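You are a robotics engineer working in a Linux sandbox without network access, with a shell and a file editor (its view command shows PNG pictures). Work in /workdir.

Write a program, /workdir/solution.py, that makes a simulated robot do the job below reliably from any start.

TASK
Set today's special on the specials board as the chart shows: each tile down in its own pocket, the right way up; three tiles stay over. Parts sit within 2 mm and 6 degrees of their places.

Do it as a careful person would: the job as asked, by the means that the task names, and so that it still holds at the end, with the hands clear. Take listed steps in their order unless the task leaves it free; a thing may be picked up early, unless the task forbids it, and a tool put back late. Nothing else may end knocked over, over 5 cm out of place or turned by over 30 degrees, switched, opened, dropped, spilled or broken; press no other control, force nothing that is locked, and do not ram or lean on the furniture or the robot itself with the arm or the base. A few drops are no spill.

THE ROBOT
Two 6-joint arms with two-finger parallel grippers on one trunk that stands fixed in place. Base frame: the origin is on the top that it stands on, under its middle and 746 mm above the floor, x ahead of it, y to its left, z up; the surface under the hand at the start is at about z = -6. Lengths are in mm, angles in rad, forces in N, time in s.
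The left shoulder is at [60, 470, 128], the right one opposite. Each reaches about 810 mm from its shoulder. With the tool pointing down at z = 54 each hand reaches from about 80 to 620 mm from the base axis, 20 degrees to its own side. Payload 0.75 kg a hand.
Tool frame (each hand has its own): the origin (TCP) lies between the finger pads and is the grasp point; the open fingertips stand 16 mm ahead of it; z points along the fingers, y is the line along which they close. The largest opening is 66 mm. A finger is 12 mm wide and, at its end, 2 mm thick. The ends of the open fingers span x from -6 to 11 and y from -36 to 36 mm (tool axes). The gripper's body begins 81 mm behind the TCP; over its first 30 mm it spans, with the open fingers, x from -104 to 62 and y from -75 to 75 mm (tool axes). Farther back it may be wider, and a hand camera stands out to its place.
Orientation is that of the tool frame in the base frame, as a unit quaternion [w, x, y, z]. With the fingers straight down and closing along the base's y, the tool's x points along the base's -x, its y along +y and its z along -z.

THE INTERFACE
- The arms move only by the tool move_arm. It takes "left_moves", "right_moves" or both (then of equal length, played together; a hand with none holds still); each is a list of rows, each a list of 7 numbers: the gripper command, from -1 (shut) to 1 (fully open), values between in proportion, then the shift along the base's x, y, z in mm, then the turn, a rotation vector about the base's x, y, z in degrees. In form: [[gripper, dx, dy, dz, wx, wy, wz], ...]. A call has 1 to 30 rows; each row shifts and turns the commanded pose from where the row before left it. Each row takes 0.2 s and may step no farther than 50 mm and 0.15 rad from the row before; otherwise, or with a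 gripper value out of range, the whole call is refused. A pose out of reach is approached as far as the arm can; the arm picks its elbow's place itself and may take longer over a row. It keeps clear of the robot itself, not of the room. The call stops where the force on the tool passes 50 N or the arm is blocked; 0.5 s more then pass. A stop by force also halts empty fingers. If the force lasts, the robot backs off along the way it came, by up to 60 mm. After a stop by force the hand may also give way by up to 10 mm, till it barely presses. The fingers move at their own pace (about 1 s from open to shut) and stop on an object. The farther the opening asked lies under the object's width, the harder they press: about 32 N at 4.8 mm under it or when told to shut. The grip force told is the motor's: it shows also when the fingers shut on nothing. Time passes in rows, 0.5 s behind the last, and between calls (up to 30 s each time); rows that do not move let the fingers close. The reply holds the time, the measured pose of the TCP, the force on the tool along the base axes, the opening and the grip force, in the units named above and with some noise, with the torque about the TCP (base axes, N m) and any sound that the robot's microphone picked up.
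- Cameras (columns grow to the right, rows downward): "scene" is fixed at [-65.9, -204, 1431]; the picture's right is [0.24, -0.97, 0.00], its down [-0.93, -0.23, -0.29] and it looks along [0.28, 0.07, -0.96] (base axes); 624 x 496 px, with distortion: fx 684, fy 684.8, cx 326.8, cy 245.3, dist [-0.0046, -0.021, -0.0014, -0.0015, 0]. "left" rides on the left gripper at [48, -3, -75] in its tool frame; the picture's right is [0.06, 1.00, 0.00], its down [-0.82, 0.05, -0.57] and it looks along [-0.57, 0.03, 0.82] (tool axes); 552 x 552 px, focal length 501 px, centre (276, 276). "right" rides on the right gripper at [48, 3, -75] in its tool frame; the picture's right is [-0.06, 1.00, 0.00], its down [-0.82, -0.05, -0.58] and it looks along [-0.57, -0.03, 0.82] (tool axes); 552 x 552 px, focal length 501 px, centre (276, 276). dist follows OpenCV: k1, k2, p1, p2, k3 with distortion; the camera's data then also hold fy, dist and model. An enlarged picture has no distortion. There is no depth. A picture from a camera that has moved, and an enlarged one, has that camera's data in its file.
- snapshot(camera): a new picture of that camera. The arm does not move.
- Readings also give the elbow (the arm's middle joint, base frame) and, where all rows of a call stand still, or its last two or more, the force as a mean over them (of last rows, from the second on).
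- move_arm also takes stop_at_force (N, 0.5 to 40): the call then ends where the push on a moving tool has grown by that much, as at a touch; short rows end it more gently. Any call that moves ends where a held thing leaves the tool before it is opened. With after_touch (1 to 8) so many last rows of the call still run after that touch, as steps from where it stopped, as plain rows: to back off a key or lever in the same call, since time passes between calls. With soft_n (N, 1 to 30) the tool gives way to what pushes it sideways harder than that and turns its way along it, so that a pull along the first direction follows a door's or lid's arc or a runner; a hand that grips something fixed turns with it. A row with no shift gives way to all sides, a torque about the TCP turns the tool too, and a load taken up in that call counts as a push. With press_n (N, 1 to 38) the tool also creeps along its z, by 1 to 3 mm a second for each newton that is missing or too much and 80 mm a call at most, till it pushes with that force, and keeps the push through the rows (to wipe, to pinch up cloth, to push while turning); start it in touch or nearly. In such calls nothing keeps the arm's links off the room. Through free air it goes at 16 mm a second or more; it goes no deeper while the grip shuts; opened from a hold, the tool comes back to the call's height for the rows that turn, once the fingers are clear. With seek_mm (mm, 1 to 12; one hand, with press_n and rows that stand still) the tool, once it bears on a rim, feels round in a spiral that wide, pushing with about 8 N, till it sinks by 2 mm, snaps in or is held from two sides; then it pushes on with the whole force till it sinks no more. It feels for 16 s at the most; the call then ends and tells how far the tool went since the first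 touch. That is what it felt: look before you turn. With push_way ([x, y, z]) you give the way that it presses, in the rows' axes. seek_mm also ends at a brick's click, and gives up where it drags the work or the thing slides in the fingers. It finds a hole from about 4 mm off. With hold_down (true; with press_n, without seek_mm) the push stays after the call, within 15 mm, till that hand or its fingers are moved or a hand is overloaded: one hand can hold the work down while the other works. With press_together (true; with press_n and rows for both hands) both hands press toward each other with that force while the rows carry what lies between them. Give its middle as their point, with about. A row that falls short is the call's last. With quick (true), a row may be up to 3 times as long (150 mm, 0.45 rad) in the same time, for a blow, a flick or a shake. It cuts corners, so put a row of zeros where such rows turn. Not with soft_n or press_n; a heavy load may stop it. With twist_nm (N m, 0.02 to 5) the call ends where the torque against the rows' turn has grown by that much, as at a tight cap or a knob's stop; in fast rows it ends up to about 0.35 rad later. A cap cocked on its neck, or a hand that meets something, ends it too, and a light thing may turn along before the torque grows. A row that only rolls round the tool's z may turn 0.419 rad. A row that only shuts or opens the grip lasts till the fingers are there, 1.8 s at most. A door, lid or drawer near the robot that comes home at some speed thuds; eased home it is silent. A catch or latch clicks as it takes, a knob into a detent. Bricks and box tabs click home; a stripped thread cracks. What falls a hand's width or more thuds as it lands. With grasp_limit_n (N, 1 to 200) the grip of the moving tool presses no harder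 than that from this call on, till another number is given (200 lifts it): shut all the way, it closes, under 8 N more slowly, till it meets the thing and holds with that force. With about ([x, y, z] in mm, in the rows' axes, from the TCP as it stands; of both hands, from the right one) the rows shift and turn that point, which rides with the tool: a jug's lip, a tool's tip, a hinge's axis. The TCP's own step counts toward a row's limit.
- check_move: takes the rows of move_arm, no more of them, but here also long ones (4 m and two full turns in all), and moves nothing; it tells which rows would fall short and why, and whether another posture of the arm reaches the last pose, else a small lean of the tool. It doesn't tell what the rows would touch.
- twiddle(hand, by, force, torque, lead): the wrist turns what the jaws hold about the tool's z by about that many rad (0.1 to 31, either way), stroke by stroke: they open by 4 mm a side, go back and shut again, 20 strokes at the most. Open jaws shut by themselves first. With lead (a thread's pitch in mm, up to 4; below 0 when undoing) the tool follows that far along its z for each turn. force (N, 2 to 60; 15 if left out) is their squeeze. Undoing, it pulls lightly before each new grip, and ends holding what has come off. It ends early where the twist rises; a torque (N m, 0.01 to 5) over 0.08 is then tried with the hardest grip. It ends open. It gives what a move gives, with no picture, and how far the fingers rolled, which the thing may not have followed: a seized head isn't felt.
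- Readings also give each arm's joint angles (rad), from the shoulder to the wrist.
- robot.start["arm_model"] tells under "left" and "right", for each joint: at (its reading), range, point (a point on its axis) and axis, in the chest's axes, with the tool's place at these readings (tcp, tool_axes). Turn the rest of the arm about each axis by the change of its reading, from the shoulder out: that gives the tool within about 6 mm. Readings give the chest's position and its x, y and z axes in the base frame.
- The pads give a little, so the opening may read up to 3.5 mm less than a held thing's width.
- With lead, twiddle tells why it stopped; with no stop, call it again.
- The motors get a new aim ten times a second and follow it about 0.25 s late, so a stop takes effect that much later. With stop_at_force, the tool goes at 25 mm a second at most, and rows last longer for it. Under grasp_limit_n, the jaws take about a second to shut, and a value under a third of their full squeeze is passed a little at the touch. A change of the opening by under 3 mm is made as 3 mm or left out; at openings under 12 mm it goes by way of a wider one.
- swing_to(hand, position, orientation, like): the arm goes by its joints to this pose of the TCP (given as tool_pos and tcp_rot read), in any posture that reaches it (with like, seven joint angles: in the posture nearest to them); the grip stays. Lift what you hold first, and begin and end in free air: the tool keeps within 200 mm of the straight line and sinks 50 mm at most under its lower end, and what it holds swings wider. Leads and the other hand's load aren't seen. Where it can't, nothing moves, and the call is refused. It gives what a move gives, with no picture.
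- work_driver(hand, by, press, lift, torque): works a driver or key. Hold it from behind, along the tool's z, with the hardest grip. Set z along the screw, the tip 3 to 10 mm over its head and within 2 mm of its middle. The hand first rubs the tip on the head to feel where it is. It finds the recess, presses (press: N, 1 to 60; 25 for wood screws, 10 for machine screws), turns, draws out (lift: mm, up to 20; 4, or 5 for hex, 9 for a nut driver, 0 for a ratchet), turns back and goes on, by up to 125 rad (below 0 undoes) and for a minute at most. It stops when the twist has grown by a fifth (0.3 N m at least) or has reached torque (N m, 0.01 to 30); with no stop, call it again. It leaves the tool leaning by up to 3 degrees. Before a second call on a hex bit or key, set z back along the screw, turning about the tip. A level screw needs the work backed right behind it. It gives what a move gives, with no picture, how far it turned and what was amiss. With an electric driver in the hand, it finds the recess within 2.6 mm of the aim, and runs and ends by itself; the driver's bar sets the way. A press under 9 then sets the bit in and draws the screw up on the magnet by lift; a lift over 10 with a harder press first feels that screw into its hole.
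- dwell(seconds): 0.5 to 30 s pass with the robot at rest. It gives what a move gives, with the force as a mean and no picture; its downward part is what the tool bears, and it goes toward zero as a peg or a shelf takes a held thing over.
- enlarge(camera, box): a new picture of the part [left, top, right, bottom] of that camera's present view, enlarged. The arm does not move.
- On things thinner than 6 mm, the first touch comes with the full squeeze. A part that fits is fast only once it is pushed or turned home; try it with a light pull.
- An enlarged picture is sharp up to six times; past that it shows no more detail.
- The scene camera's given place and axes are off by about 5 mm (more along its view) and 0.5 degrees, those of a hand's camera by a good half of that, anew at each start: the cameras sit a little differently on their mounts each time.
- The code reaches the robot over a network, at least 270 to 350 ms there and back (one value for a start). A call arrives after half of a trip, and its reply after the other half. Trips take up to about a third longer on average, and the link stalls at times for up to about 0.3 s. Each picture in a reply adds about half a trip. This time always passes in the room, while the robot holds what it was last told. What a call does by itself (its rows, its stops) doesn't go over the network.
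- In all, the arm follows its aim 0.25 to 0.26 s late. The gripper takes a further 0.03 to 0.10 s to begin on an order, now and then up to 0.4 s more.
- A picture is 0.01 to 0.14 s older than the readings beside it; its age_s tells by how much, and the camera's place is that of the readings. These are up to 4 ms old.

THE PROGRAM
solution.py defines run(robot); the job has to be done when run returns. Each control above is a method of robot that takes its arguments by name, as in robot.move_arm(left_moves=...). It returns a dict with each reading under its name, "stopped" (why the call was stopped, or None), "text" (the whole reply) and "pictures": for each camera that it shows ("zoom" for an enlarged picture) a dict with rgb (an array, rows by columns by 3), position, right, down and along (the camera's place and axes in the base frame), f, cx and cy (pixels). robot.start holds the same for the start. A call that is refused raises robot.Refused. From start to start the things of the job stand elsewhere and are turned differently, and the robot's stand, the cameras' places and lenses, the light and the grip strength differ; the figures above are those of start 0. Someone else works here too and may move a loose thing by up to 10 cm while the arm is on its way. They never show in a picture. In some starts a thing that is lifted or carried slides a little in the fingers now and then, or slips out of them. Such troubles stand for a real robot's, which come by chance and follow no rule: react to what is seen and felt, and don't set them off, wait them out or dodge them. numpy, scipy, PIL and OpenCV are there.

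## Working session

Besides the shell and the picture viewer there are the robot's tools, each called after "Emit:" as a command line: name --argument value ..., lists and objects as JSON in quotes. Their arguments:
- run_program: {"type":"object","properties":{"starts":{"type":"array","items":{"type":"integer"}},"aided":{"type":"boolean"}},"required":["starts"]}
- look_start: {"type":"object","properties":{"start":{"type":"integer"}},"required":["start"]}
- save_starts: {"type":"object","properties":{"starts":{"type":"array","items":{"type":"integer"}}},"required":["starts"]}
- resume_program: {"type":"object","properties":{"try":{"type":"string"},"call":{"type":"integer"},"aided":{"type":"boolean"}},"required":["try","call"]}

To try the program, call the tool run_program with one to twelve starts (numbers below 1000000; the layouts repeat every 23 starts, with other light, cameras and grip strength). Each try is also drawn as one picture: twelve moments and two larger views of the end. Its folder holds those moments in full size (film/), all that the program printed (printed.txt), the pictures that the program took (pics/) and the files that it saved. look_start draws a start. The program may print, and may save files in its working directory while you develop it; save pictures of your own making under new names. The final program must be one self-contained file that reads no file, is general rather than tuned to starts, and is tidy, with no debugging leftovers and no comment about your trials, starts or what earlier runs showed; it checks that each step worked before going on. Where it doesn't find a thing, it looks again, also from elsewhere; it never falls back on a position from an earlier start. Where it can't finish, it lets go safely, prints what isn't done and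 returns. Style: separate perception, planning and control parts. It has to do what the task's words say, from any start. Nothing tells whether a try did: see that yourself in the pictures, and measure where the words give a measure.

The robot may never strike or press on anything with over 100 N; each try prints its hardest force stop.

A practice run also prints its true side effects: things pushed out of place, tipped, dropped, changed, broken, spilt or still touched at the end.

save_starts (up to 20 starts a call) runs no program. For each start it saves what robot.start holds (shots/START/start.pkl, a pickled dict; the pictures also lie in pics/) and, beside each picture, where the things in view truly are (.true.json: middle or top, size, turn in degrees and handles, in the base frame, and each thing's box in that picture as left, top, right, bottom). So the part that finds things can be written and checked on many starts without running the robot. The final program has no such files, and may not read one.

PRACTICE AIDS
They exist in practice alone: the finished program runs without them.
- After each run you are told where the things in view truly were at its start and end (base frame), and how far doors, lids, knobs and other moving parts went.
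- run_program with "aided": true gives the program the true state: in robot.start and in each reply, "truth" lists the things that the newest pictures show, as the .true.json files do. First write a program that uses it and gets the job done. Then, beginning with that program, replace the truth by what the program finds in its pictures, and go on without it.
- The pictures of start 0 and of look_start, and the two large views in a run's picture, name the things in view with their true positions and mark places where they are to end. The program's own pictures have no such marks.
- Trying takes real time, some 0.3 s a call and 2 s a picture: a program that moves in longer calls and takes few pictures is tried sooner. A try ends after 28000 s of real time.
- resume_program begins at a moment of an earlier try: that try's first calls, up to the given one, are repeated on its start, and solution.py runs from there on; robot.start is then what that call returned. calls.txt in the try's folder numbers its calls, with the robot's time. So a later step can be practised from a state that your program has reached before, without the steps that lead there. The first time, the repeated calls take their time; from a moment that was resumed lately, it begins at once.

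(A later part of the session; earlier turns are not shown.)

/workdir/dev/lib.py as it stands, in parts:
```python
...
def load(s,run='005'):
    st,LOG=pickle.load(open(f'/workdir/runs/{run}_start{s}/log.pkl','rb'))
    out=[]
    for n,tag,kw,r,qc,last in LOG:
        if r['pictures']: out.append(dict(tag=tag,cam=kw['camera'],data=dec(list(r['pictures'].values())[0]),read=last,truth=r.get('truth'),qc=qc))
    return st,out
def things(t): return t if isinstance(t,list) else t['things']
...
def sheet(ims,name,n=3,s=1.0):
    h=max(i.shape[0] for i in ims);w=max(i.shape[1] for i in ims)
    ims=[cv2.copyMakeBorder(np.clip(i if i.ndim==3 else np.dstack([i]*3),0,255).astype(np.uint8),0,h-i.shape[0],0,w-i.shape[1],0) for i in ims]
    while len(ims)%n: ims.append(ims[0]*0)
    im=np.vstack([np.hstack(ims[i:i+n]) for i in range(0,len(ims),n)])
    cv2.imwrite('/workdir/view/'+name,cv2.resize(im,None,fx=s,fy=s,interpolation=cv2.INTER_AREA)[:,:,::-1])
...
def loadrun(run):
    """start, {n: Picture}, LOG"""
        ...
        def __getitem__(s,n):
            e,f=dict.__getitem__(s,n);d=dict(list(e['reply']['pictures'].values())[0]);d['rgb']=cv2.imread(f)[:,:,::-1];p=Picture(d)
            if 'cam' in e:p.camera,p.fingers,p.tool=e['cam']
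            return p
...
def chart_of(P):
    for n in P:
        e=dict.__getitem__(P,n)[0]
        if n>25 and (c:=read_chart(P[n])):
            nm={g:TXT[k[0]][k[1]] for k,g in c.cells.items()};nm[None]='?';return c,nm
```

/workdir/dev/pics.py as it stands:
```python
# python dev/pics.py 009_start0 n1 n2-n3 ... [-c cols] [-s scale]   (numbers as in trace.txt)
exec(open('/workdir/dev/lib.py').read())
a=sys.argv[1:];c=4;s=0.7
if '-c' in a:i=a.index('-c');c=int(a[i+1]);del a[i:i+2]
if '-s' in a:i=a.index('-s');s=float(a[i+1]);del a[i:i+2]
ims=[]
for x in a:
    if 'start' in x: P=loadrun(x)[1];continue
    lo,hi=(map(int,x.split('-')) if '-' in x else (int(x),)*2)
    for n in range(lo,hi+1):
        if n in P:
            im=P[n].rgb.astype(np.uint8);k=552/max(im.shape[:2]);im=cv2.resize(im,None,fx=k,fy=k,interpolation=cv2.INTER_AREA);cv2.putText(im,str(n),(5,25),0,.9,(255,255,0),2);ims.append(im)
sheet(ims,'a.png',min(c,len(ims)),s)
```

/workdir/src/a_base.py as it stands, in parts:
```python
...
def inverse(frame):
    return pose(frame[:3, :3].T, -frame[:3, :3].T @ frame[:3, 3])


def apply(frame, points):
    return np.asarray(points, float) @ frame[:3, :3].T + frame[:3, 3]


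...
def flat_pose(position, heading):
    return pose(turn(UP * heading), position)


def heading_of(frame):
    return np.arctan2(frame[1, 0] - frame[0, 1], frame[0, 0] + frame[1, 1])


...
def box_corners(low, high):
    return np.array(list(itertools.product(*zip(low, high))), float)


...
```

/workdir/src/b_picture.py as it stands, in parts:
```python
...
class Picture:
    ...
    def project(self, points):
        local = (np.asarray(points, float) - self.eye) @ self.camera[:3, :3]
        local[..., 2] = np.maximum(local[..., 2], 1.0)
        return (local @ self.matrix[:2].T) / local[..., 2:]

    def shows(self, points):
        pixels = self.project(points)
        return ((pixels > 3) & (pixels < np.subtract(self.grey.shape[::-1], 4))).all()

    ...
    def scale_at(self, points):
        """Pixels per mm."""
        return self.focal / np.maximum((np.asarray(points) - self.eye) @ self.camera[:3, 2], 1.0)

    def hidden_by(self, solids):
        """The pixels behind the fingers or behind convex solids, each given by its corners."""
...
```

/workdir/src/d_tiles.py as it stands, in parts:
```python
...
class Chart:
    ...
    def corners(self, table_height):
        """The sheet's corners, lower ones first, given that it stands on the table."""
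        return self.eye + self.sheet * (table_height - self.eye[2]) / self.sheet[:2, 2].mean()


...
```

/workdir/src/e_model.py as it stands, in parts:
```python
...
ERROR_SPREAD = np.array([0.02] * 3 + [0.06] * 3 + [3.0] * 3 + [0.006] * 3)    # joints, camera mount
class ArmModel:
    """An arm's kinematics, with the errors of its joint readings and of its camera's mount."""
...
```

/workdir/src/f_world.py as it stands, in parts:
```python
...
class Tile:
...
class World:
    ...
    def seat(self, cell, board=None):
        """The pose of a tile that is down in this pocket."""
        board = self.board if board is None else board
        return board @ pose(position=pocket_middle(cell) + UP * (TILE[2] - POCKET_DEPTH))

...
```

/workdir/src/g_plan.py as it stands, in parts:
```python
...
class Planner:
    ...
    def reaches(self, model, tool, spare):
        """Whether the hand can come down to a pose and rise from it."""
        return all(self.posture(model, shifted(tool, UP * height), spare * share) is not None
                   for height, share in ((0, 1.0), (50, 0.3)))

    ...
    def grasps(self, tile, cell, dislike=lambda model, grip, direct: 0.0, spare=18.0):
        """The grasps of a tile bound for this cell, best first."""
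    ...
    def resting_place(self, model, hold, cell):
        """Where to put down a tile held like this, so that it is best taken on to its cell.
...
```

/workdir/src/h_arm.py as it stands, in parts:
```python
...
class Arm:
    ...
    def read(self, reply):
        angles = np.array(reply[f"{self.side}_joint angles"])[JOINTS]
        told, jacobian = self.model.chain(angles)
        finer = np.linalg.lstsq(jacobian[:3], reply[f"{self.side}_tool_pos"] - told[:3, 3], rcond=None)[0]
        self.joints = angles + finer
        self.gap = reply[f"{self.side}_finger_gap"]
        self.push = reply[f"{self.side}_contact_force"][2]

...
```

Emit:
run_program --starts '[441370,476469,697569,874992,43152,142467,759144,873340,237920,294800,801008,396094]'

```text
start 441370: the program ran to its end; ended at 822 s after 566 calls; force stops 0; side effects: none; picture: runs/020_start441370/film.png
truly, at the start (base frame, mm): specials board middle [370.0, -24.0, 4.0], turned -88.0 degrees; letter tile middle [449.0, 288.0, 12.0], turned -94.0 degrees; letter tile middle [294.0, -235.0, 12.0], turned -6.0 degrees; letter tile middle [531.0, -346.0, 12.0], turned -26.0 degrees; letter tile middle [322.0, 178.0, 12.0], turned -128.0 degrees; letter tile middle [415.0, 201.0, 12.0], turned 35.0 degrees; letter tile middle [176.0, 251.0, 8.0], turned 30.0 degrees; letter tile middle [300.0, -329.0, 12.0], turned -98.0 degrees; letter tile middle [576.0, -433.0, 8.0], turned 57.0 degrees; letter tile middle [194.0, 146.0, 9.0], turned 63.0 degrees; letter tile middle [392.0, -313.0, 12.0], turned -89.0 degrees; price tile middle [312.0, -501.0, 2.0], turned 32.0 degrees; price tile middle [538.0, -267.0, 12.0], turned -29.0 degrees; price tile middle [454.0,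 353.0, 12.0], turned -78.0 degrees; price tile middle [354.0, 297.0, 12.0], turned -172.0 degrees; spare letter tile middle [389.0, -225.0, 12.0], turned -87.0 degrees
truly, at the end (base frame, mm): specials board middle [371.0, -23.0, 4.0], turned -88.0 degrees; letter tile middle [408.0, 78.0, 17.0], turned -88.0 degrees; letter tile middle [415.0, -82.0, 17.0], turned -88.0 degrees; letter tile middle [412.0, -2.0, 17.0], turned -88.0 degrees; letter tile middle [414.0, -41.0, 17.0], turned -88.0 degrees; letter tile middle [411.0, 38.0, 17.0], turned -88.0 degrees; letter tile middle [348.0, 35.0, 17.0], turned -88.0 degrees; letter tile middle [347.0, 76.0, 17.0], turned -88.0 degrees; letter tile middle [417.0, -122.0, 17.0], turned -88.0 degrees; letter tile middle [351.0, -44.0, 17.0], turned -87.0 degrees; letter tile middle [354.0, -84.0, 17.0], turned -88.0 degrees; letter tile middle [356.0, -124.0, 17.0], turned -88.0 degrees; price tile middle [286.0, 33.0, 17.0], turned -87.0 degrees; price tile middle [288.0, -7.0, 17.0], turned -88.0 degrees; price tile middle [289.0, -46.0, 17.0], turned -88.0 degrees; price tile middle [292.0, -87.0, 17.0], turned -87.0 degrees
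The board is set as the chart shows.

start 476469: the program ran to its end; ended at 777 s after 550 calls; force stops 0; side effects: none; picture: runs/020_start476469/film.png
truly, at the start (base frame, mm): specials board middle [372.0, 24.0, 1.0], turned -102.0 degrees; letter tile middle [288.0, 424.0, 9.0], turned 89.0 degrees; letter tile middle [509.0, 377.0, 9.0], turned 79.0 degrees; letter tile middle [253.0, -203.0, 9.0], turned -15.0 degrees; letter tile middle [439.0, -325.0, 9.0], turned 155.0 degrees; letter tile middle [391.0, 274.0, 9.0], turned 6.0 degrees; letter tile middle [559.0, 269.0, 9.0], turned 173.0 degrees; letter tile middle [282.0, 357.0, 9.0], turned -101.0 degrees; letter tile middle [217.0, -284.0, 9.0], turned -93.0 degrees; letter tile middle [421.0, -393.0, 9.0], turned 85.0 degrees; letter tile middle [330.0, 287.0, 9.0], turned 128.0 degrees; letter tile middle [337.0, -295.0, 9.0], turned -98.0 degrees; price tile middle [147.0, -298.0, -1.0], turned -96.0 degrees; price tile middle [445.0, -182.0, 9.0], turned -98.0 degrees; price tile middle [575.0, 491.0, -1.0], turned 150.0 degrees; spare letter tile middle [348.0, -207.0, 9.0], turned -96.0 degrees
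truly, at the end (base frame, mm): specials board middle [372.0, 24.0, 1.0], turned -102.0 degrees; letter tile middle [435.0, 114.0, 14.0], turned -102.0 degrees; letter tile middle [401.0, -43.0, 14.0], turned -102.0 degrees; letter tile middle [417.0, 36.0, 14.0], turned -102.0 degrees; letter tile middle [410.0, -4.0, 14.0], turned -102.0 degrees; letter tile middle [426.0, 75.0, 14.0], turned -102.0 degrees; letter tile middle [365.0, 87.0, 14.0], turned -102.0 degrees; letter tile middle [374.0, 126.0, 14.0], turned -102.0 degrees; letter tile middle [392.0, -83.0, 14.0], turned -102.0 degrees; letter tile middle [349.0, 9.0, 14.0], turned -102.0 degrees; letter tile middle [341.0, -31.0, 14.0], turned -102.0 degrees; letter tile middle [332.0, -70.0, 14.0], turned -102.0 degrees; price tile middle [305.0, 99.0, 14.0], turned -102.0 degrees; price tile middle [297.0, 61.0, 14.0], turned -102.0 degrees; price tile middle [288.0, 22.0, 14.0], turned -102.0 degrees; price tile middle [280.0, -17.0, 14.0], turned -102.0 degrees
The board is set as the chart shows.

start 697569: the program ran to its end; ended at 889 s after 628 calls; force stops 0; side effects: none; picture: runs/020_start697569/film.png
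truly, at the start (base frame, mm): specials board middle [380.0, -33.0, 7.0], turned -86.0 degrees; letter tile middle [230.0, 360.0, 15.0], turned 111.0 degrees; letter tile middle [424.0, 337.0, 15.0], turned -100.0 degrees; letter tile middle [321.0, -282.0, 15.0], turned 1.0 degrees; letter tile middle [491.0, -342.0, 15.0], turned -27.0 degrees; letter tile middle [341.0, 204.0, 15.0], turned -83.0 degrees; letter tile middle [170.0, 303.0, 15.0], turned -53.0 degrees; letter tile middle [333.0, -360.0, 15.0], turned 99.0 degrees; letter tile middle [599.0, -350.0, 13.0], turned -53.0 degrees; letter tile middle [279.0, 193.0, 15.0], turned 88.0 degrees; letter tile middle [427.0, -348.0, 15.0], turned -82.0 degrees; price tile middle [363.0, -536.0, 5.0], turned 90.0 degrees; price tile middle [520.0, -229.0, 15.0], turned 146.0 degrees; price tile middle [461.0, 415.0, 11.0], turned -163.0 degrees; price tile middle [316.0, 292.0, 15.0], turned -155.0 degrees; spare letter tile middle [414.0, -260.0, 15.0], turned -81.0 degrees
truly, at the end (base frame, mm): specials board middle [380.0, -33.0, 7.0], turned -86.0 degrees; letter tile middle [415.0, 71.0, 20.0], turned -86.0 degrees; letter tile middle [417.0, 30.0, 20.0], turned -86.0 degrees; letter tile middle [420.0, -10.0, 20.0], turned -86.0 degrees; letter tile middle [423.0, -50.0, 20.0], turned -86.0 degrees; letter tile middle [427.0, -89.0, 20.0], turned -86.0 degrees; letter tile middle [356.0, 26.0, 20.0], turned -86.0 degrees; letter tile middle [352.0, 66.0, 20.0], turned -86.0 degrees; letter tile middle [428.0, -130.0, 20.0], turned -86.0 degrees; letter tile middle [361.0, -54.0, 20.0], turned -86.0 degrees; letter tile middle [365.0, -94.0, 20.0], turned -85.0 degrees; letter tile middle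 [368.0, -134.0, 20.0], turned -85.0 degrees; price tile middle [294.0, 21.0, 20.0], turned -86.0 degrees; price tile middle [296.0, -19.0, 20.0], turned -86.0 degrees; price tile middle [300.0, -59.0, 20.0], turned -86.0 degrees; price tile middle [303.0, -99.0, 20.0], turned -85.0 degrees
The board is set as the chart shows.

start 874992: the program ran to its end; ended at 704 s after 503 calls; force stops 0; side effects: none; picture: runs/020_start874992/film.png
truly, at the start (base frame, mm): specials board middle [351.0, -23.0, 2.0], turned -100.0 degrees; letter tile middle [320.0, 475.0, 5.0], turned -7.0 degrees; letter tile middle [439.0, 330.0, 10.0], turned 124.0 degrees; letter tile middle [265.0, -251.0, 10.0], turned -10.0 degrees; letter tile middle [470.0, -364.0, 10.0], turned -176.0 degrees; letter tile middle [401.0, 214.0, 10.0], turned -129.0 degrees; letter tile middle [556.0, 299.0, 5.0], turned -152.0 degrees; letter tile middle [282.0, 315.0, 10.0], turned -93.0 degrees; letter tile middle [203.0, -318.0, 10.0], turned 84.0 degrees; letter tile middle [357.0, -336.0, 10.0], turned -93.0 degrees; price tile middle [262.0, -495.0, 0.0], turned 90.0 degrees; price tile middle [420.0, -243.0, 10.0], turned -121.0 degrees; price tile middle [516.0, 369.0, 10.0], turned -76.0 degrees; price tile middle [377.0, 319.0, 10.0], turned -170.0 degrees; spare letter tile middle [360.0, -247.0, 10.0], turned -91.0 degrees; tile board middle [357.0, -336.0, -4.0], turned -92.0 degrees
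truly, at the end (base frame, mm): specials board middle [351.0, -23.0, 2.0], turned -100.0 degrees; letter tile middle [409.0, 69.0, 15.0], turned -100.0 degrees; letter tile middle [381.0, -90.0, 15.0], turned -100.0 degrees; letter tile middle [395.0, -10.0, 15.0], turned -100.0 degrees; letter tile middle [388.0, -50.0, 15.0], turned -100.0 degrees; letter tile middle [402.0, 28.0, 15.0], turned -100.0 degrees; letter tile middle [341.0, 39.0, 15.0], turned -100.0 degrees; letter tile middle [348.0, 79.0, 15.0], turned -100.0 degrees; letter tile middle [375.0, -130.0, 15.0], turned -100.0 degrees; letter tile middle [327.0, -40.0, 15.0], turned -100.0 degrees; letter tile middle [320.0, -79.0, 15.0], turned -100.0 degrees; letter tile middle [314.0, -119.0, 15.0], turned -100.0 degrees; price tile middle [280.0, 50.0, 15.0], turned -100.0 degrees; price tile middle [273.0, 11.0, 15.0], turned -100.0 degrees; price tile middle [266.0, -28.0, 15.0], turned -100.0 degrees; price tile middle [259.0, -68.0, 15.0], turned -100.0 degrees
The board is set as the chart shows.

start 43152: the program ran to its end; ended at 776 s after 535 calls; force stops 0; side effects: none; picture: runs/020_start43152/film.png
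truly, at the start (base frame, mm): specials board middle [401.0, 31.0, 6.0], turned -102.0 degrees; letter tile middle [351.0, 483.0, 14.0], turned -122.0 degrees; letter tile middle [594.0, 331.0, 10.0], turned -72.0 degrees; letter tile middle [233.0, -178.0, 14.0], turned -14.0 degrees; letter tile middle [450.0, -284.0, 14.0], turned 30.0 degrees; letter tile middle [432.0, 284.0, 14.0], turned 20.0 degrees; letter tile middle [515.0, 237.0, 14.0], turned -103.0 degrees; letter tile middle [328.0, 376.0, 14.0], turned -97.0 degrees; letter tile middle [223.0, -256.0, 14.0], turned 84.0 degrees; letter tile middle [434.0, -441.0, 9.0], turned -86.0 degrees; letter tile middle [357.0, 266.0, 14.0], turned -138.0 degrees; letter tile middle [317.0, -269.0, 14.0], turned -97.0 degrees; price tile middle [181.0, -327.0, 14.0], turned -39.0 degrees; price tile middle [454.0, -174.0, 14.0], turned 15.0 degrees; price tile middle [513.0, 511.0, 13.0], turned 124.0 degrees; price tile middle [423.0, 373.0, 14.0], turned -174.0 degrees
truly, at the end (base frame, mm): specials board middle [402.0, 32.0, 6.0], turned -102.0 degrees; letter tile middle [464.0, 121.0, 19.0], turned -102.0 degrees; letter tile middle [431.0, -35.0, 19.0], turned -102.0 degrees; letter tile middle [448.0, 43.0, 19.0], turned -102.0 degrees; letter tile middle [440.0, 4.0, 19.0], turned -102.0 degrees; letter tile middle [456.0, 81.0, 19.0], turned -102.0 degrees; letter tile middle [395.0, 96.0, 19.0], turned -102.0 degrees; letter tile middle [404.0, 134.0, 19.0], turned -102.0 degrees; letter tile middle [423.0, -75.0, 19.0], turned -102.0 degrees; letter tile middle [379.0, 16.0, 19.0], turned -102.0 degrees; letter tile middle [370.0, -22.0, 19.0], turned -102.0 degrees; letter tile middle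 [361.0, -61.0, 19.0], turned -103.0 degrees; price tile middle [336.0, 108.0, 19.0], turned -102.0 degrees; price tile middle [327.0, 69.0, 19.0], turned -102.0 degrees; price tile middle [318.0, 30.0, 19.0], turned -102.0 degrees; price tile middle [309.0, -9.0, 19.0], turned -102.0 degrees
The board is set as the chart shows.

start 142467: the program ran to its end; ended at 757 s after 538 calls; force stops 0; side effects: none; picture: runs/020_start142467/film.png
truly, at the start (base frame, mm): specials board middle [403.0, 0.0, 5.0], turned -87.0 degrees; letter tile middle [243.0, 484.0, 13.0], turned 29.0 degrees; letter tile middle [504.0, 365.0, 13.0], turned 38.0 degrees; letter tile middle [289.0, -238.0, 13.0], turned -7.0 degrees; letter tile middle [455.0, -292.0, 13.0], turned 1.0 degrees; letter tile middle [342.0, 210.0, 13.0], turned -95.0 degrees; letter tile middle [502.0, 226.0, 13.0], turned -161.0 degrees; letter tile middle [265.0, 347.0, 13.0], turned -96.0 degrees; letter tile middle [311.0, -391.0, 13.0], turned -115.0 degrees; letter tile middle [478.0, -444.0, 13.0], turned -76.0 degrees; letter tile middle [253.0, 249.0, 13.0], turned 118.0 degrees; letter tile middle [386.0, -317.0, 13.0], turned -89.0 degrees; price tile middle [201.0, -422.0, 3.0], turned 88.0 degrees; price tile middle [464.0, -179.0, 13.0], turned -103.0 degrees; price tile middle [509.0, 442.0, 13.0], turned 176.0 degrees; price tile middle [360.0, 346.0, 13.0], turned -173.0 degrees
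truly, at the end (base frame, mm): specials board middle [403.0, 0.0, 5.0], turned -87.0 degrees; letter tile middle [440.0, 103.0, 18.0], turned -87.0 degrees; letter tile middle [448.0, -58.0, 18.0], turned -87.0 degrees; letter tile middle [444.0, 22.0, 18.0], turned -87.0 degrees; letter tile middle [446.0, -18.0, 18.0], turned -87.0 degrees; letter tile middle [442.0, 63.0, 18.0], turned -87.0 degrees; letter tile middle [380.0, 59.0, 18.0], turned -87.0 degrees; letter tile middle [377.0, 99.0, 18.0], turned -87.0 degrees; letter tile middle [450.0, -97.0, 18.0], turned -87.0 degrees; letter tile middle [384.0, -21.0, 18.0], turned -87.0 degrees; letter tile middle [386.0, -60.0, 18.0], turned -87.0 degrees; letter tile middle [388.0, -101.0, 18.0], turned -87.0 degrees; price tile middle [318.0, 55.0, 18.0], turned -87.0 degrees; price tile middle [321.0, 16.0, 18.0], turned -87.0 degrees; price tile middle [322.0, -25.0, 18.0], turned -87.0 degrees; price tile middle [324.0, -64.0, 18.0], turned -87.0 degrees
The board is set as the chart shows.

start 759144: the program ran to its end; ended at 797 s after 554 calls; force stops 0; side effects: none; picture: runs/020_start759144/film.png
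truly, at the start (base frame, mm): specials board middle [360.0, 49.0, 7.0], turned -92.0 degrees; letter tile middle [357.0, 548.0, 11.0], turned -119.0 degrees; letter tile middle [567.0, 383.0, 12.0], turned 30.0 degrees; letter tile middle [275.0, -162.0, 15.0], turned -12.0 degrees; letter tile middle [417.0, -327.0, 15.0], turned 74.0 degrees; letter tile middle [390.0, 268.0, 15.0], turned 96.0 degrees; letter tile middle [483.0, 267.0, 15.0], turned 162.0 degrees; letter tile middle [297.0, 432.0, 15.0], turned 96.0 degrees; letter tile middle [267.0, -287.0, 15.0], turned 84.0 degrees; letter tile middle [293.0, 337.0, 15.0], turned -125.0 degrees; letter tile middle [363.0, -251.0, 15.0], turned -95.0 degrees; price tile middle [269.0, -425.0, 5.0], turned 11.0 degrees; price tile middle [506.0, -155.0, 15.0], turned 18.0 degrees; price tile middle [486.0, 488.0, 15.0], turned 66.0 degrees; price tile middle [398.0, 389.0, 15.0], turned 180.0 degrees; spare letter tile middle [370.0, -163.0, 15.0], turned -94.0 degrees
truly, at the end (base frame, mm): specials board middle [364.0, 49.0, 7.0], turned -93.0 degrees; letter tile middle [411.0, 148.0, 20.0], turned -93.0 degrees; letter tile middle [410.0, 107.0, 20.0], turned -93.0 degrees; letter tile middle [407.0, 67.0, 20.0], turned -93.0 degrees; letter tile middle [406.0, 27.0, 20.0], turned -93.0 degrees; letter tile middle [404.0, -12.0, 20.0], turned -92.0 degrees; letter tile middle [347.0, 111.0, 20.0], turned -93.0 degrees; letter tile middle [350.0, 151.0, 20.0], turned -93.0 degrees; letter tile middle [401.0, -53.0, 20.0], turned -93.0 degrees; letter tile middle [344.0, 30.0, 20.0], turned -93.0 degrees; letter tile middle [342.0, -10.0, 20.0], turned -92.0 degrees; letter tile middle [339.0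, -50.0, 20.0], turned -93.0 degrees; price tile middle [285.0, 113.0, 20.0], turned -93.0 degrees; price tile middle [284.0, 73.0, 20.0], turned -93.0 degrees; price tile middle [282.0, 34.0, 20.0], turned -93.0 degrees; price tile middle [279.0, -6.0, 20.0], turned -93.0 degrees
The board is set as the chart shows.

start 873340: the program ran to its end; ended at 711 s after 504 calls; force stops 0; side effects: none; picture: runs/020_start873340/film.png
truly, at the start (base frame, mm): specials board middle [382.0, 18.0, 9.0], turned -95.0 degrees; letter tile middle [348.0, 525.0, 17.0], turned -83.0 degrees; letter tile middle [532.0, 298.0, 13.0], turned -12.0 degrees; letter tile middle [225.0, -179.0, 17.0], turned -17.0 degrees; letter tile middle [444.0, -315.0, 17.0], turned -40.0 degrees; letter tile middle [314.0, 273.0, 17.0], turned -80.0 degrees; letter tile middle [436.0, 267.0, 17.0], turned -146.0 degrees; letter tile middle [273.0, 444.0, 17.0], turned 178.0 degrees; letter tile middle [225.0, -281.0, 17.0], turned -72.0 degrees; letter tile middle [421.0, -430.0, 17.0], turned -29.0 degrees; letter tile middle [231.0, 340.0, 17.0], turned -109.0 degrees; letter tile middle [306.0, -274.0, 17.0], turned -100.0 degrees; price tile middle [236.0, -431.0, 7.0], turned -8.0 degrees; price tile middle [380.0, -253.0, 17.0], turned 68.0 degrees; price tile middle [569.0, 447.0, 13.0], turned 165.0 degrees; price tile middle [377.0, 391.0, 17.0], turned 175.0 degrees
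truly, at the end (base frame, mm): specials board middle [383.0, 18.0, 9.0], turned -95.0 degrees; letter tile middle [434.0, 114.0, 22.0], turned -95.0 degrees; letter tile middle [420.0, -45.0, 22.0], turned -95.0 degrees; letter tile middle [427.0, 35.0, 22.0], turned -94.0 degrees; letter tile middle [423.0, -5.0, 22.0], turned -95.0 degrees; letter tile middle [430.0, 74.0, 22.0], turned -95.0 degrees; letter tile middle [369.0, 79.0, 22.0], turned -95.0 degrees; letter tile middle [372.0, 119.0, 22.0], turned -95.0 degrees; letter tile middle [416.0, -85.0, 22.0], turned -95.0 degrees; letter tile middle [361.0, 0.0, 22.0], turned -95.0 degrees; letter tile middle [358.0, -40.0, 22.0], turned -95.0 degrees; letter tile middle [355.0, -80.0, 22.0], turned -95.0 degrees; price tile middle [307.0, 85.0, 22.0], turned -95.0 degrees; price tile middle [303.0, 44.0, 22.0], turned -95.0 degrees; price tile middle [300.0, 5.0, 22.0], turned -95.0 degrees; price tile middle [297.0, -35.0, 22.0], turned -94.0 degrees
The board is set as the chart shows.

start 237920: the program ran to its end; ended at 770 s after 533 calls; force stops 0; side effects: none; picture: runs/020_start237920/film.png
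truly, at the start (base frame, mm): specials board middle [405.0, -70.0, 9.0], turned -97.0 degrees; letter tile middle [469.0, 224.0, 17.0], turned -103.0 degrees; letter tile middle [261.0, -303.0, 17.0], turned -12.0 degrees; letter tile middle [450.0, -424.0, 17.0], turned -136.0 degrees; letter tile middle [312.0, 176.0, 17.0], turned 167.0 degrees; letter tile middle [468.0, 167.0, 17.0], turned 118.0 degrees; letter tile middle [202.0, 269.0, 13.0], turned -21.0 degrees; letter tile middle [159.0, -375.0, 7.0], turned 26.0 degrees; letter tile middle [425.0, -557.0, 13.0], turned -178.0 degrees; letter tile middle [239.0, 57.0, 7.0], turned 61.0 degrees; letter tile middle [349.0, -392.0, 17.0], turned -95.0 degrees; price tile middle [246.0, -434.0, 17.0], turned 106.0 degrees; price tile middle [426.0, -355.0, 17.0], turned -5.0 degrees; price tile middle [451.0, 302.0, 17.0], turned 114.0 degrees; price tile middle [377.0, 247.0, 17.0], turned 179.0 degrees; spare letter tile middle [356.0, -304.0, 17.0], turned -94.0 degrees
truly, at the end (base frame, mm): specials board middle [405.0, -70.0, 9.0], turned -97.0 degrees; letter tile middle [460.0, 24.0, 22.0], turned -97.0 degrees; letter tile middle [454.0, -16.0, 22.0], turned -98.0 degrees; letter tile middle [449.0, -55.0, 22.0], turned -97.0 degrees; letter tile middle [444.0, -95.0, 22.0], turned -97.0 degrees; letter tile middle [439.0, -135.0, 22.0], turned -97.0 degrees; letter tile middle [393.0, -9.0, 22.0], turned -98.0 degrees; letter tile middle [398.0, 32.0, 22.0], turned -98.0 degrees; letter tile middle [434.0, -174.0, 22.0], turned -98.0 degrees; letter tile middle [383.0, -88.0, 22.0], turned -98.0 degrees; letter tile middle [377.0, -127.0, 22.0], turned -98.0 degrees; letter tile middle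 [371.0, -167.0, 22.0], turned -97.0 degrees; price tile middle [332.0, 0.0, 22.0], turned -97.0 degrees; price tile middle [327.0, -39.0, 22.0], turned -98.0 degrees; price tile middle [320.0, -79.0, 22.0], turned -98.0 degrees; price tile middle [315.0, -119.0, 22.0], turned -97.0 degrees
The board is set as the chart shows.

start 294800: the program ran to its end; ended at 978 s after 659 calls; force stops 0; side effects: none; picture: runs/020_start294800/film.png
truly, at the start (base frame, mm): specials board middle [395.0, -17.0, 9.0], turned -88.0 degrees; letter tile middle [257.0, 464.0, 17.0], turned -134.0 degrees; letter tile middle [520.0, 377.0, 11.0], turned 142.0 degrees; letter tile middle [240.0, -291.0, 17.0], turned -1.0 degrees; letter tile middle [422.0, -369.0, 17.0], turned -131.0 degrees; letter tile middle [380.0, 230.0, 17.0], turned 101.0 degrees; letter tile middle [403.0, 297.0, 17.0], turned -110.0 degrees; letter tile middle [253.0, 320.0, 17.0], turned -27.0 degrees; letter tile middle [173.0, -385.0, 13.0], turned 74.0 degrees; letter tile middle [484.0, -457.0, 17.0], turned -85.0 degrees; letter tile middle [264.0, 236.0, 17.0], turned 2.0 degrees; letter tile middle [344.0, -360.0, 17.0], turned -84.0 degrees; price tile middle [211.0, -511.0, 17.0], turned -155.0 degrees; price tile middle [408.0, -290.0, 17.0], turned -108.0 degrees; price tile middle [515.0, 449.0, 12.0], turned -34.0 degrees; price tile middle [332.0, 332.0, 17.0], turned -173.0 degrees
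truly, at the end (base frame, mm): specials board middle [395.0, -17.0, 9.0], turned -88.0 degrees; letter tile middle [433.0, 85.0, 22.0], turned -88.0 degrees; letter tile middle [435.0, 45.0, 22.0], turned -88.0 degrees; letter tile middle [437.0, 4.0, 22.0], turned -88.0 degrees; letter tile middle [438.0, -35.0, 22.0], turned -88.0 degrees; letter tile middle [439.0, -75.0, 22.0], turned -88.0 degrees; letter tile middle [441.0, -116.0, 22.0], turned -88.0 degrees; letter tile middle [377.0, -38.0, 22.0], turned -88.0 degrees; letter tile middle [377.0, -78.0, 22.0], turned -89.0 degrees; letter tile middle [379.0, -118.0, 22.0], turned -88.0 degrees; price tile middle [311.0, 39.0, 22.0], turned -88.0 degrees; price tile middle [313.0, 0.0, 22.0], turned -88.0 degrees; price tile middle [314.0, -40.0, 22.0], turned -88.0 degrees; price tile middle [316.0, -80.0, 22.0], turned -88.0 degrees; tile board middle [332.0, 329.0, 3.0], turned -93.0 degrees; tile board middle [344.0, -360.0, 3.0], turned -83.0 degrees
The board is set as the chart shows.

start 801008: the program ran to its end; ended at 859 s after 610 calls; force stops 0; side effects: none; picture: runs/020_start801008/film.png
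truly, at the start (base frame, mm): specials board middle [392.0, -12.0, 9.0], turned -83.0 degrees; letter tile middle [156.0, 374.0, 7.0], turned 165.0 degrees; letter tile middle [445.0, 287.0, 17.0], turned -90.0 degrees; letter tile middle [284.0, -267.0, 17.0], turned -5.0 degrees; letter tile middle [571.0, -370.0, 7.0], turned 103.0 degrees; letter tile middle [395.0, 216.0, 17.0], turned 165.0 degrees; letter tile middle [450.0, 206.0, 17.0], turned 3.0 degrees; letter tile middle [164.0, 252.0, 7.0], turned 54.0 degrees; letter tile middle [276.0, -333.0, 17.0], turned 133.0 degrees; letter tile middle [511.0, -401.0, 17.0], turned -10.0 degrees; letter tile middle [300.0, 178.0, 17.0], turned 6.0 degrees; letter tile middle [384.0, -343.0, 17.0], turned -88.0 degrees; price tile middle [366.0, -514.0, 7.0], turned -19.0 degrees; price tile middle [484.0, -284.0, 17.0], turned 35.0 degrees; price tile middle [409.0, 346.0, 17.0], turned 129.0 degrees; price tile middle [350.0, 288.0, 17.0], turned -168.0 degrees
truly, at the end (base frame, mm): specials board middle [392.0, -12.0, 9.0], turned -83.0 degrees; letter tile middle [422.0, 93.0, 22.0], turned -83.0 degrees; letter tile middle [427.0, 53.0, 22.0], turned -84.0 degrees; letter tile middle [432.0, 13.0, 22.0], turned -83.0 degrees; letter tile middle [436.0, -27.0, 22.0], turned -82.0 degrees; letter tile middle [441.0, -66.0, 22.0], turned -83.0 degrees; letter tile middle [365.0, 45.0, 22.0], turned -83.0 degrees; letter tile middle [359.0, 86.0, 22.0], turned -83.0 degrees; letter tile middle [446.0, -106.0, 22.0], turned -82.0 degrees; letter tile middle [374.0, -34.0, 22.0], turned -83.0 degrees; letter tile middle [380.0, -73.0, 22.0], turned -83.0 degrees; letter tile middle [384.0, -113.0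, 22.0], turned -83.0 degrees; price tile middle [304.0, 37.0, 22.0], turned -83.0 degrees; price tile middle [308.0, -1.0, 22.0], turned -83.0 degrees; price tile middle [313.0, -42.0, 22.0], turned -83.0 degrees; price tile middle [318.0, -81.0, 22.0], turned -83.0 degrees
The board is set as the chart shows.

start 396094: the program ran to its end; ended at 747 s after 527 calls; force stops 0; side effects: none; picture: runs/020_start396094/film.png
truly, at the start (base frame, mm): specials board middle [381.0, 65.0, 9.0], turned -94.0 degrees; letter tile middle [470.0, 344.0, 17.0], turned 2.0 degrees; letter tile middle [277.0, -164.0, 17.0], turned -10.0 degrees; letter tile middle [422.0, -248.0, 17.0], turned 5.0 degrees; letter tile middle [352.0, 307.0, 17.0], turned 126.0 degrees; letter tile middle [520.0, 274.0, 17.0], turned -178.0 degrees; letter tile middle [217.0, 363.0, 7.0], turned -178.0 degrees; letter tile middle [305.0, -235.0, 17.0], turned 42.0 degrees; letter tile middle [559.0, -331.0, 7.0], turned -32.0 degrees; letter tile middle [325.0, 245.0, 17.0], turned -74.0 degrees; letter tile middle [368.0, -249.0, 17.0], turned -93.0 degrees; price tile middle [256.0, -373.0, 17.0], turned -9.0 degrees; price tile middle [561.0, -234.0, 7.0], turned -89.0 degrees; price tile middle [463.0, 509.0, 17.0], turned 87.0 degrees; price tile middle [397.0, 382.0, 17.0], turned -173.0 degrees; spare letter tile middle [372.0, -161.0, 17.0], turned -92.0 degrees
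truly, at the end (base frame, mm): specials board middle [381.0, 65.0, 9.0], turned -94.0 degrees; letter tile middle [430.0, 161.0, 22.0], turned -94.0 degrees; letter tile middle [419.0, 2.0, 22.0], turned -94.0 degrees; letter tile middle [424.0, 82.0, 22.0], turned -94.0 degrees; letter tile middle [422.0, 42.0, 22.0], turned -94.0 degrees; letter tile middle [427.0, 122.0, 22.0], turned -94.0 degrees; letter tile middle [366.0, 125.0, 22.0], turned -94.0 degrees; letter tile middle [368.0, 165.0, 22.0], turned -94.0 degrees; letter tile middle [417.0, -37.0, 22.0], turned -94.0 degrees; letter tile middle [360.0, 46.0, 22.0], turned -94.0 degrees; letter tile middle [357.0, 6.0, 22.0], turned -94.0 degrees; letter tile middle [354.0, -34.0, 22.0], turned -94.0 degrees; price tile middle [303.0, 130.0, 22.0], turned -94.0 degrees; price tile middle [300.0, 90.0, 22.0], turned -94.0 degrees; price tile middle [298.0, 50.0, 22.0], turned -94.0 degrees; price tile middle [296.0, 10.0, 22.0], turned -94.0 degrees
The board is set as the chart shows.
```

```bash
cd /workdir && python dev/stats.py 020 | cut -c1-260; ls runs/020_start294800/film
```

```text
020_start43152 535  775.0  END real 831 cpu 63 | goes {1: 14, 2: 1} asides 2 checks 15 / 15 refind 0 searches 1
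020_start142467 538  756.3  END real 800 cpu 60 | goes {1: 15} asides 4 checks 15 / 15 refind 0 searches 1
     slides [(274, [-0.7, -0.2, 1.6, -1.2, -2.0, -0.7])]
020_start237920 533  769.5  END real 813 cpu 59 | goes {1: 15} asides 6 checks 15 / 15 refind 0 searches 1
     slides [(431, [0.2, -0.1, 3.8, -0.6, -0.2, -0.1]), (463, [-0.8, 0.4, 4.0, 1.7, -0.6, 0.0])]
020_start294800 659  977.8  END real 988 cpu 78 | goes {1: 15} asides 6 checks 24 / 24 refind 1 searches 4
     slides [(60, [0.5, 0.1, 4.2, 0.7, 0.2, 0.2]), (624, [0.3, -0.1, 1.8, 0.0, 0.6, 0.0])]
020_start396094 527  746.4  END real 801 cpu 60 | goes {1: 14, 2: 1} asides 2 checks 15 / 15 refind 0 searches 1
020_start441370 566  821.5  END real 841 cpu 60 | goes {1: 15} asides 4 checks 15 / 15 refind 0 searches 1
020_start476469 550  776.0  END real 822 cpu 60 | goes {1: 15} asides 2 checks 15 / 15 refind 0 searches 2
020_start697569 628  888.1  END real 944 cpu 64 | goes {1: 14, 2: 1} asides 6 checks 15 / 15 refind 1 searches 1
     slides [(376, [-1.4, -0.3, 1.0, -2.7, -5.8, -1.2]), (386, [1.5, 0.3, -1.0, 2.7, 5.5, 1.1])]
020_start759144 554  796.1  END real 842 cpu 63 | goes {2: 2, 1: 13} asides 2 checks 15 / 15 refind 0 searches 1
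     slides [(112, [-1.8, -0.1, 1.2, -0.8, 5.3, -0.2]), (120, [1.7, -0.2, -0.1, 0.9, -10.6, 0.0]), (150, [0.6, 0.2, 2.6, 0.3, -1.3, 0.3]), (413, [0.2, 0.1, 4.4, -0.2, -1.4, -0.3]), (442, [0.2, -0.2, 3.5, -1.1, -1.6, -0.2]), (505, [0.4, 0.1, 2.4, 0.9, -1.9, 0.4
020_start801008 610  858.7  END real 896 cpu 63 | goes {1: 13, 2: 2} asides 4 checks 15 / 15 refind 0 searches 1
020_start873340 504  709.9  END real 781 cpu 58 | goes {1: 14, 2: 1} asides 0 checks 15 / 15 refind 0 searches 1
     slides [(330, [0.5, 0.6, -1.3, 2.8, 2.5, 1.4])]
020_start874992 503  703.2  END real 756 cpu 58 | goes {2: 1, 1: 14} asides 0 checks 15 / 15 refind 0 searches 1
00_0s.png
01_43s.png
02_89s.png
03_119s.png
04_173s.png
05_242s.png
06_334s.png
07_457s.png
08_628s.png
09_738s.png
10_863s.png
11_978s.png
```

View /workdir/runs/020_start294800/film.png

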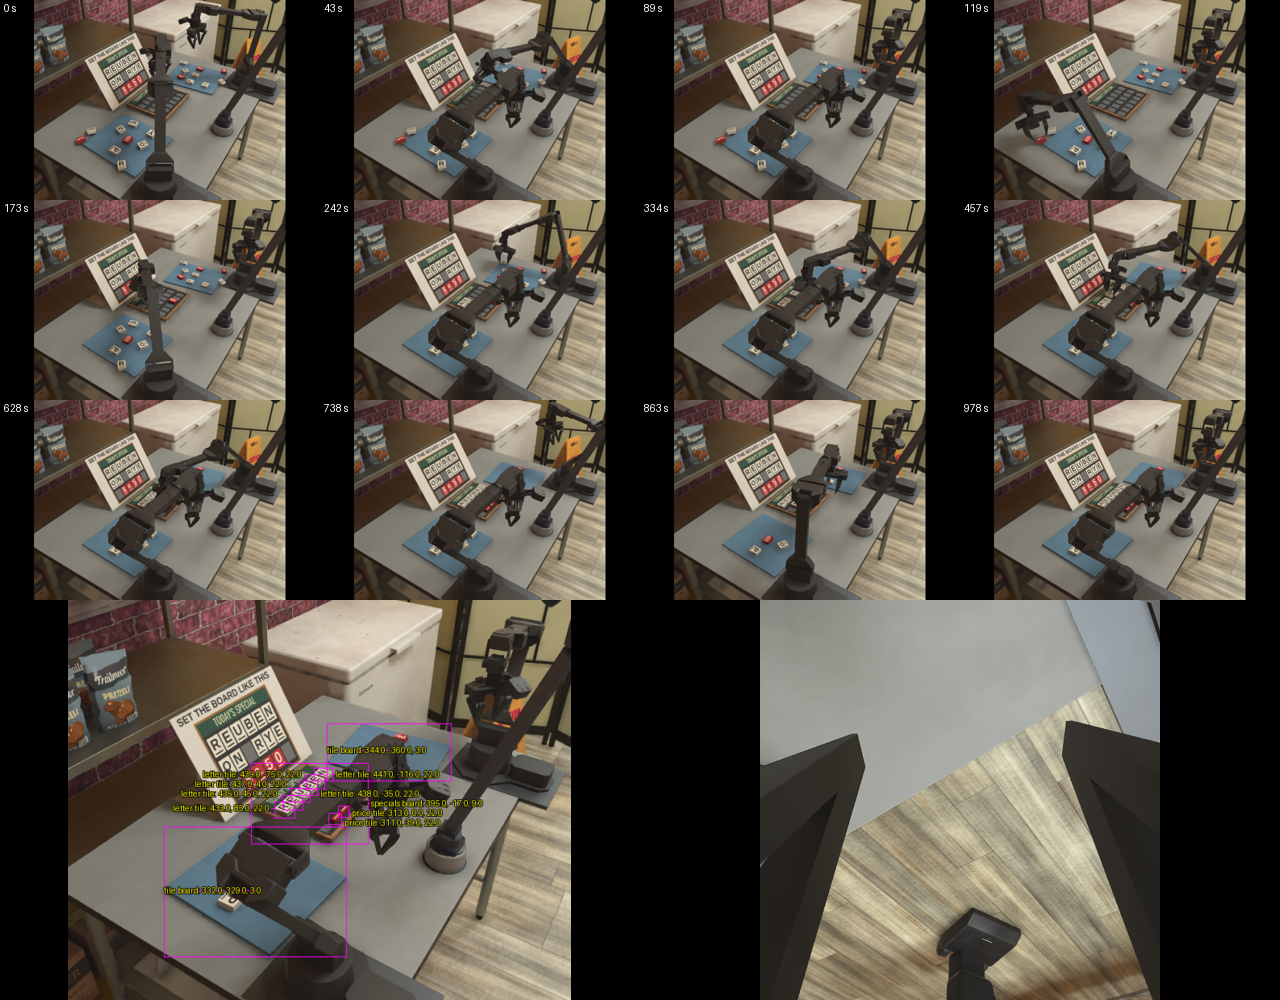

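```bash
cd /workdir && grep -E "is_seated" runs/020_start294800/trace.txt | tail -9 | cut -c1-100; python dev/pics.py 020_start294800 632-645 -c 3 -s 0.55
```

```text
 642  948.8    is_seated [0] True O [ 0.2 -0.1 -0.5 -1.2 -0.1  0.1]
 644  951.5    is_seated [0] True N [ 0.2 -0.4 -0.6 -0.6 -0.8  0.5]
 646  954.2    is_seated [0] True R [ 0.8 -0.  -1.1 -0.5 -0.7  0.5]
 648  956.5    is_seated [0] True Y [ 0.8 -0.8 -1.5 -0.8 -0.9 -0. ]
 650  962.8    is_seated [0] True E [-0.2 -0.2 -0.7 -0.2  0.5 -0.4]
 652  966.6    is_seated [0] True $ [-0.2 -0.3 -1.4  0.4  0.4  0.2]
 654  968.7    is_seated [0] True 8 [ 0.1 -0.  -1.1 -0.2 -0.   0.2]
 656  970.7    is_seated [0] True 5 [-0.2  0.6 -1.  -0.1 -0.4 -0. ]
 658  972.9    is_seated [0] True 0 [ 0.5 -0.4 -1.1  0.3  0.1 -0.3]
```

View /workdir/view/a.png

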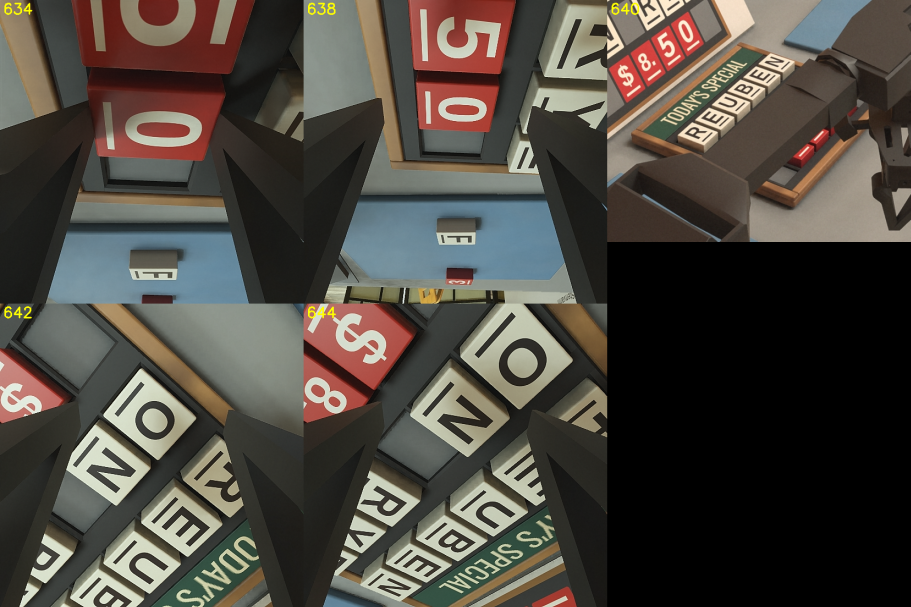

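```bash
cd /workdir && ls shots/0 shots/0/pics; cat > /tmp/a.py <<'E'
exec(open('/workdir/dev/lib.py').read())
import json
T={}
for s in range(23):
    for f in glob.glob(f'/workdir/shots/{s}/pics/*.true.json'):
        for t in things(json.load(open(f))):
            if 'tile' in t['name'] and 'board' not in t['name']: T[s,round(t['centre'][0]),round(t['centre'][1])]=t['name']
R=sorted((round(np.hypot(x-60,abs(y)-470)),s,x,y,n[:5]) for (s,x,y),n in T.items())
print(len(R),R[:12],R[-12:])
E
python /tmp/a.py; ls dev
```

```text
shots/0:
pics
start.pkl

shots/0/pics:
000_left.json
000_left.png
000_left.true.json
000_right.json
000_right.png
000_right.true.json
000_scene.json
000_scene.png
000_scene.true.json
342 [(136, 10, 156, 374, 'lette'), (137, 8, 159, -375, 'lette'), (141, 9, 172, -384, 'lette'), (149, 5, 201, -422, 'price'), (150, 15, 189, 394, 'lette'), (150, 18, 209, -452, 'price'), (156, 9, 211, -511, 'price'), (163, 16, 179, -358, 'lette'), (169, 19, 188, -360, 'price'), (175, 16, 235, 472, 'lette'), (177, 16, 200, 361, 'lette'), (180, 7, 236, -431, 'price')] [(529, 22, 548, 265, 'lette'), (538, 1, 559, 269, 'lette'), (542, 21, 573, 295, 'lette'), (546, 6, 506, -155, 'price'), (546, 15, 517, -171, 'price'), (552, 2, 599, -350, 'lette'), (554, 4, 596, 330, 'lette'), (554, 11, 562, -235, 'price'), (556, 12, 557, 221, 'lette'), (557, 18, 591, 301, 'lette'), (566, 15, 574, -233, 'lette'), (578, 18, 633, 392, 'lette')]
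bmove.py
build.py
cal.pkl
cal2.pkl
calls.py
calres.pkl
corners.pkl
ed.py
evset.py
exp2.py
exp3_tail.py
exp4_tail.py
exp_self.py
fing.pkl
fits.pkl
fits2.pkl
fr.py
fr2.py
fr3.py
fr4.py
fr5.py
fr6.py
fr7.py
fric.py
geo0.py
goes.py
held.py
inject.py
kin.py
lib.py
mkset.py
montage.py
pics.py
slides.py
solution_v1.py
stats.py
stats2.py
strangers.py
t1.py
t_art.py
t_board.py
t_cal.py
t_cal2.py
t_chart.py
t_faces.py
t_fing.py
t_fing2.py
t_fing3.py
t_geo.py
t_hull.py
t_self.py
t_tile.py
t_views.py
trace.py
```

```bash
cd /workdir && cat > dev/mock.py <<'E'
# kinematic-only check of the planner on made-up layouts
exec(open('/workdir/dev/lib.py').read())
st,P,LOG=loadrun('020_start441370');chart,nm=chart_of(P)
models=[ArmModel(st,s) for s in('left','right')]
B0=flat_pose([370,-24,14],np.radians(-88));C0=apply(inverse(B0),chart.corners(-6))
rng=np.random.default_rng(int(sys.argv[1]))
def world(wide=1.):
    b=flat_pose([382+rng.uniform(-35,35)*wide,rng.uniform(-75,75)*wide,14+rng.uniform(-10,10)],np.radians(-92+rng.uniform(-12,12)*wide))
    w=World(b);c=apply(b,C0);w.chart=Chart(chart.cells,chart.eye,c-chart.eye)
    for m in models:m.errors=rng.normal(size=12)*ERROR_SPREAD*.6
    return w
def chain(w,frame,cell):
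    pl=Planner(models,w);t=Tile(None,frame,True);ho=0
    for k in range(4):
        g=next(pl.grasps(t,cell,lambda m,g,d:0 if d else .15*k),None) or next(pl.grasps(t,cell,spare=6),None)
        if g is None: return 'nograsp%d'%k
        if g.grip.seats and pl.reaches(g.model,w.seat(cell)@g.grip.pose,8): return k
        p=pl.resting_place(g.model,g.grip.pose,cell)
        if p is None: return 'noplace'
        t=Tile(None,flat_pose([*p[:2,3],w.table+17],heading_of(p)),True)
    return 'loop'
if __name__=='__main__':
  if sys.argv[2]=='far':
    for r in (540,570,590,610,630):
        out=Counter()
        for i in range(12):
            w=world();a=rng.uniform(-.45,0);s=rng.choice([-1,1])
            out[chain(w,flat_pose([60+r*np.cos(a),s*(470+r*np.sin(a)),w.table+17],rng.uniform(0,7)),list(chart.cells)[rng.integers(15)])]+=1
        print(r,out,flush=True)
  else:
    out=Counter()
    for i in range(25):
        w=world(1.4)
        for cell in [(0,0),(0,2),(0,3),(0,5),(2,1),(2,4)]:
            s=rng.choice([-1,1]);r=chain(w,flat_pose([350,s*330,w.table+27],rng.uniform(0,7)),cell);out[r]+=1
            if isinstance(r,str):print(r,w.board[:3,3],np.degrees(heading_of(w.board)),cell,s,flush=True)
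    print(out)
E
(timeout 560 python dev/mock.py 0 far > /tmp/far.txt &) ; timeout 560 python dev/mock.py 1 board; cat /tmp/far.txt
```

```text
Counter({0: 122, 1: 28})
540 Counter({0: 8, 1: 4})
570 Counter({1: 7, 0: 5})
590 Counter({1: 8, 0: 4})
610 Counter({1: 9, 0: 3})
630 Counter({1: 8, 'nograsp0': 4})
```

```bash
cd /workdir && cat > dev/mkblank.py <<'E'
exec(open('/workdir/dev/lib.py').read())
out=[]
for run in ['019_start4608','019_start6900','019_start6903','019_start6909']:
    st,P,LOG=loadrun(run);seen=set()
    for n in P:
        e=dict.__getitem__(P,n)[0]
        if 'cam' not in e: continue
        T=[t for t in e['reply'].get('truth') or [] if 'tile' in t['name'] and t['tilt']>60]
        if not T: continue
        p=P[n];h=p.hidden_by([])
        T=[t for t in T if p.shows(np.array(t['centre'])+box_corners([-22]*3,[22]*3)) and not h[tuple(p.project(np.array([t['centre']]))[0][::-1].astype(int))] and np.linalg.norm(t['centre']-p.eye)<420]
        if T: out.append((run,n,[(t['name'],t['centre'],t['tilt'],round(np.linalg.norm(t['centre']-p.eye))) for t in T]))
pickle.dump(out,open('/workdir/dev/blanks.pkl','wb'))
print(len(out));C=Counter((r[-4:],t[0][:5],*np.round(t[1],-1).astype(int).tolist(),t[2]) for r,n,T in out for t in T);print(C)
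E
python dev/mkblank.py; cat > /tmp/a.py <<'E'
exec(open('/workdir/dev/lib.py').read())
out=pickle.load(open('/workdir/dev/blanks.pkl','rb'));ims=[];R={}
for run,n,T in out[::max(1,len(out)//30)][:32]:
    if run not in R:R[run]=loadrun(run)[1]
    p=R[run][n];t=T[0];c=p.project(np.array([t[1]]))[0];s=int(50*p.scale_at(np.array(t[1])))
    im=cv2.resize(cv2.getRectSubPix(p.rgb,(2*s,2*s),tuple(c)),(160,160)).astype(np.uint8);cv2.putText(im,f'{run[-2:]} {n} d{t[3]}',(2,14),0,.45,(255,255,0),1);ims.append(im)
sheet(ims,'a.png',8,1)
E
python /tmp/a.py
```

```text
41
Counter({('6900', 'lette', 350, -80, 20, 180): 13, ('6903', 'lette', 340, -180, 10, 163): 10, ('6909', 'lette', 210, 0, 20, 90): 7, ('6909', 'price', 220, 30, 20, 90): 7, ('6909', 'lette', 210, 10, 20, 90): 6, ('6909', 'price', 240, 60, 20, 90): 3})
```

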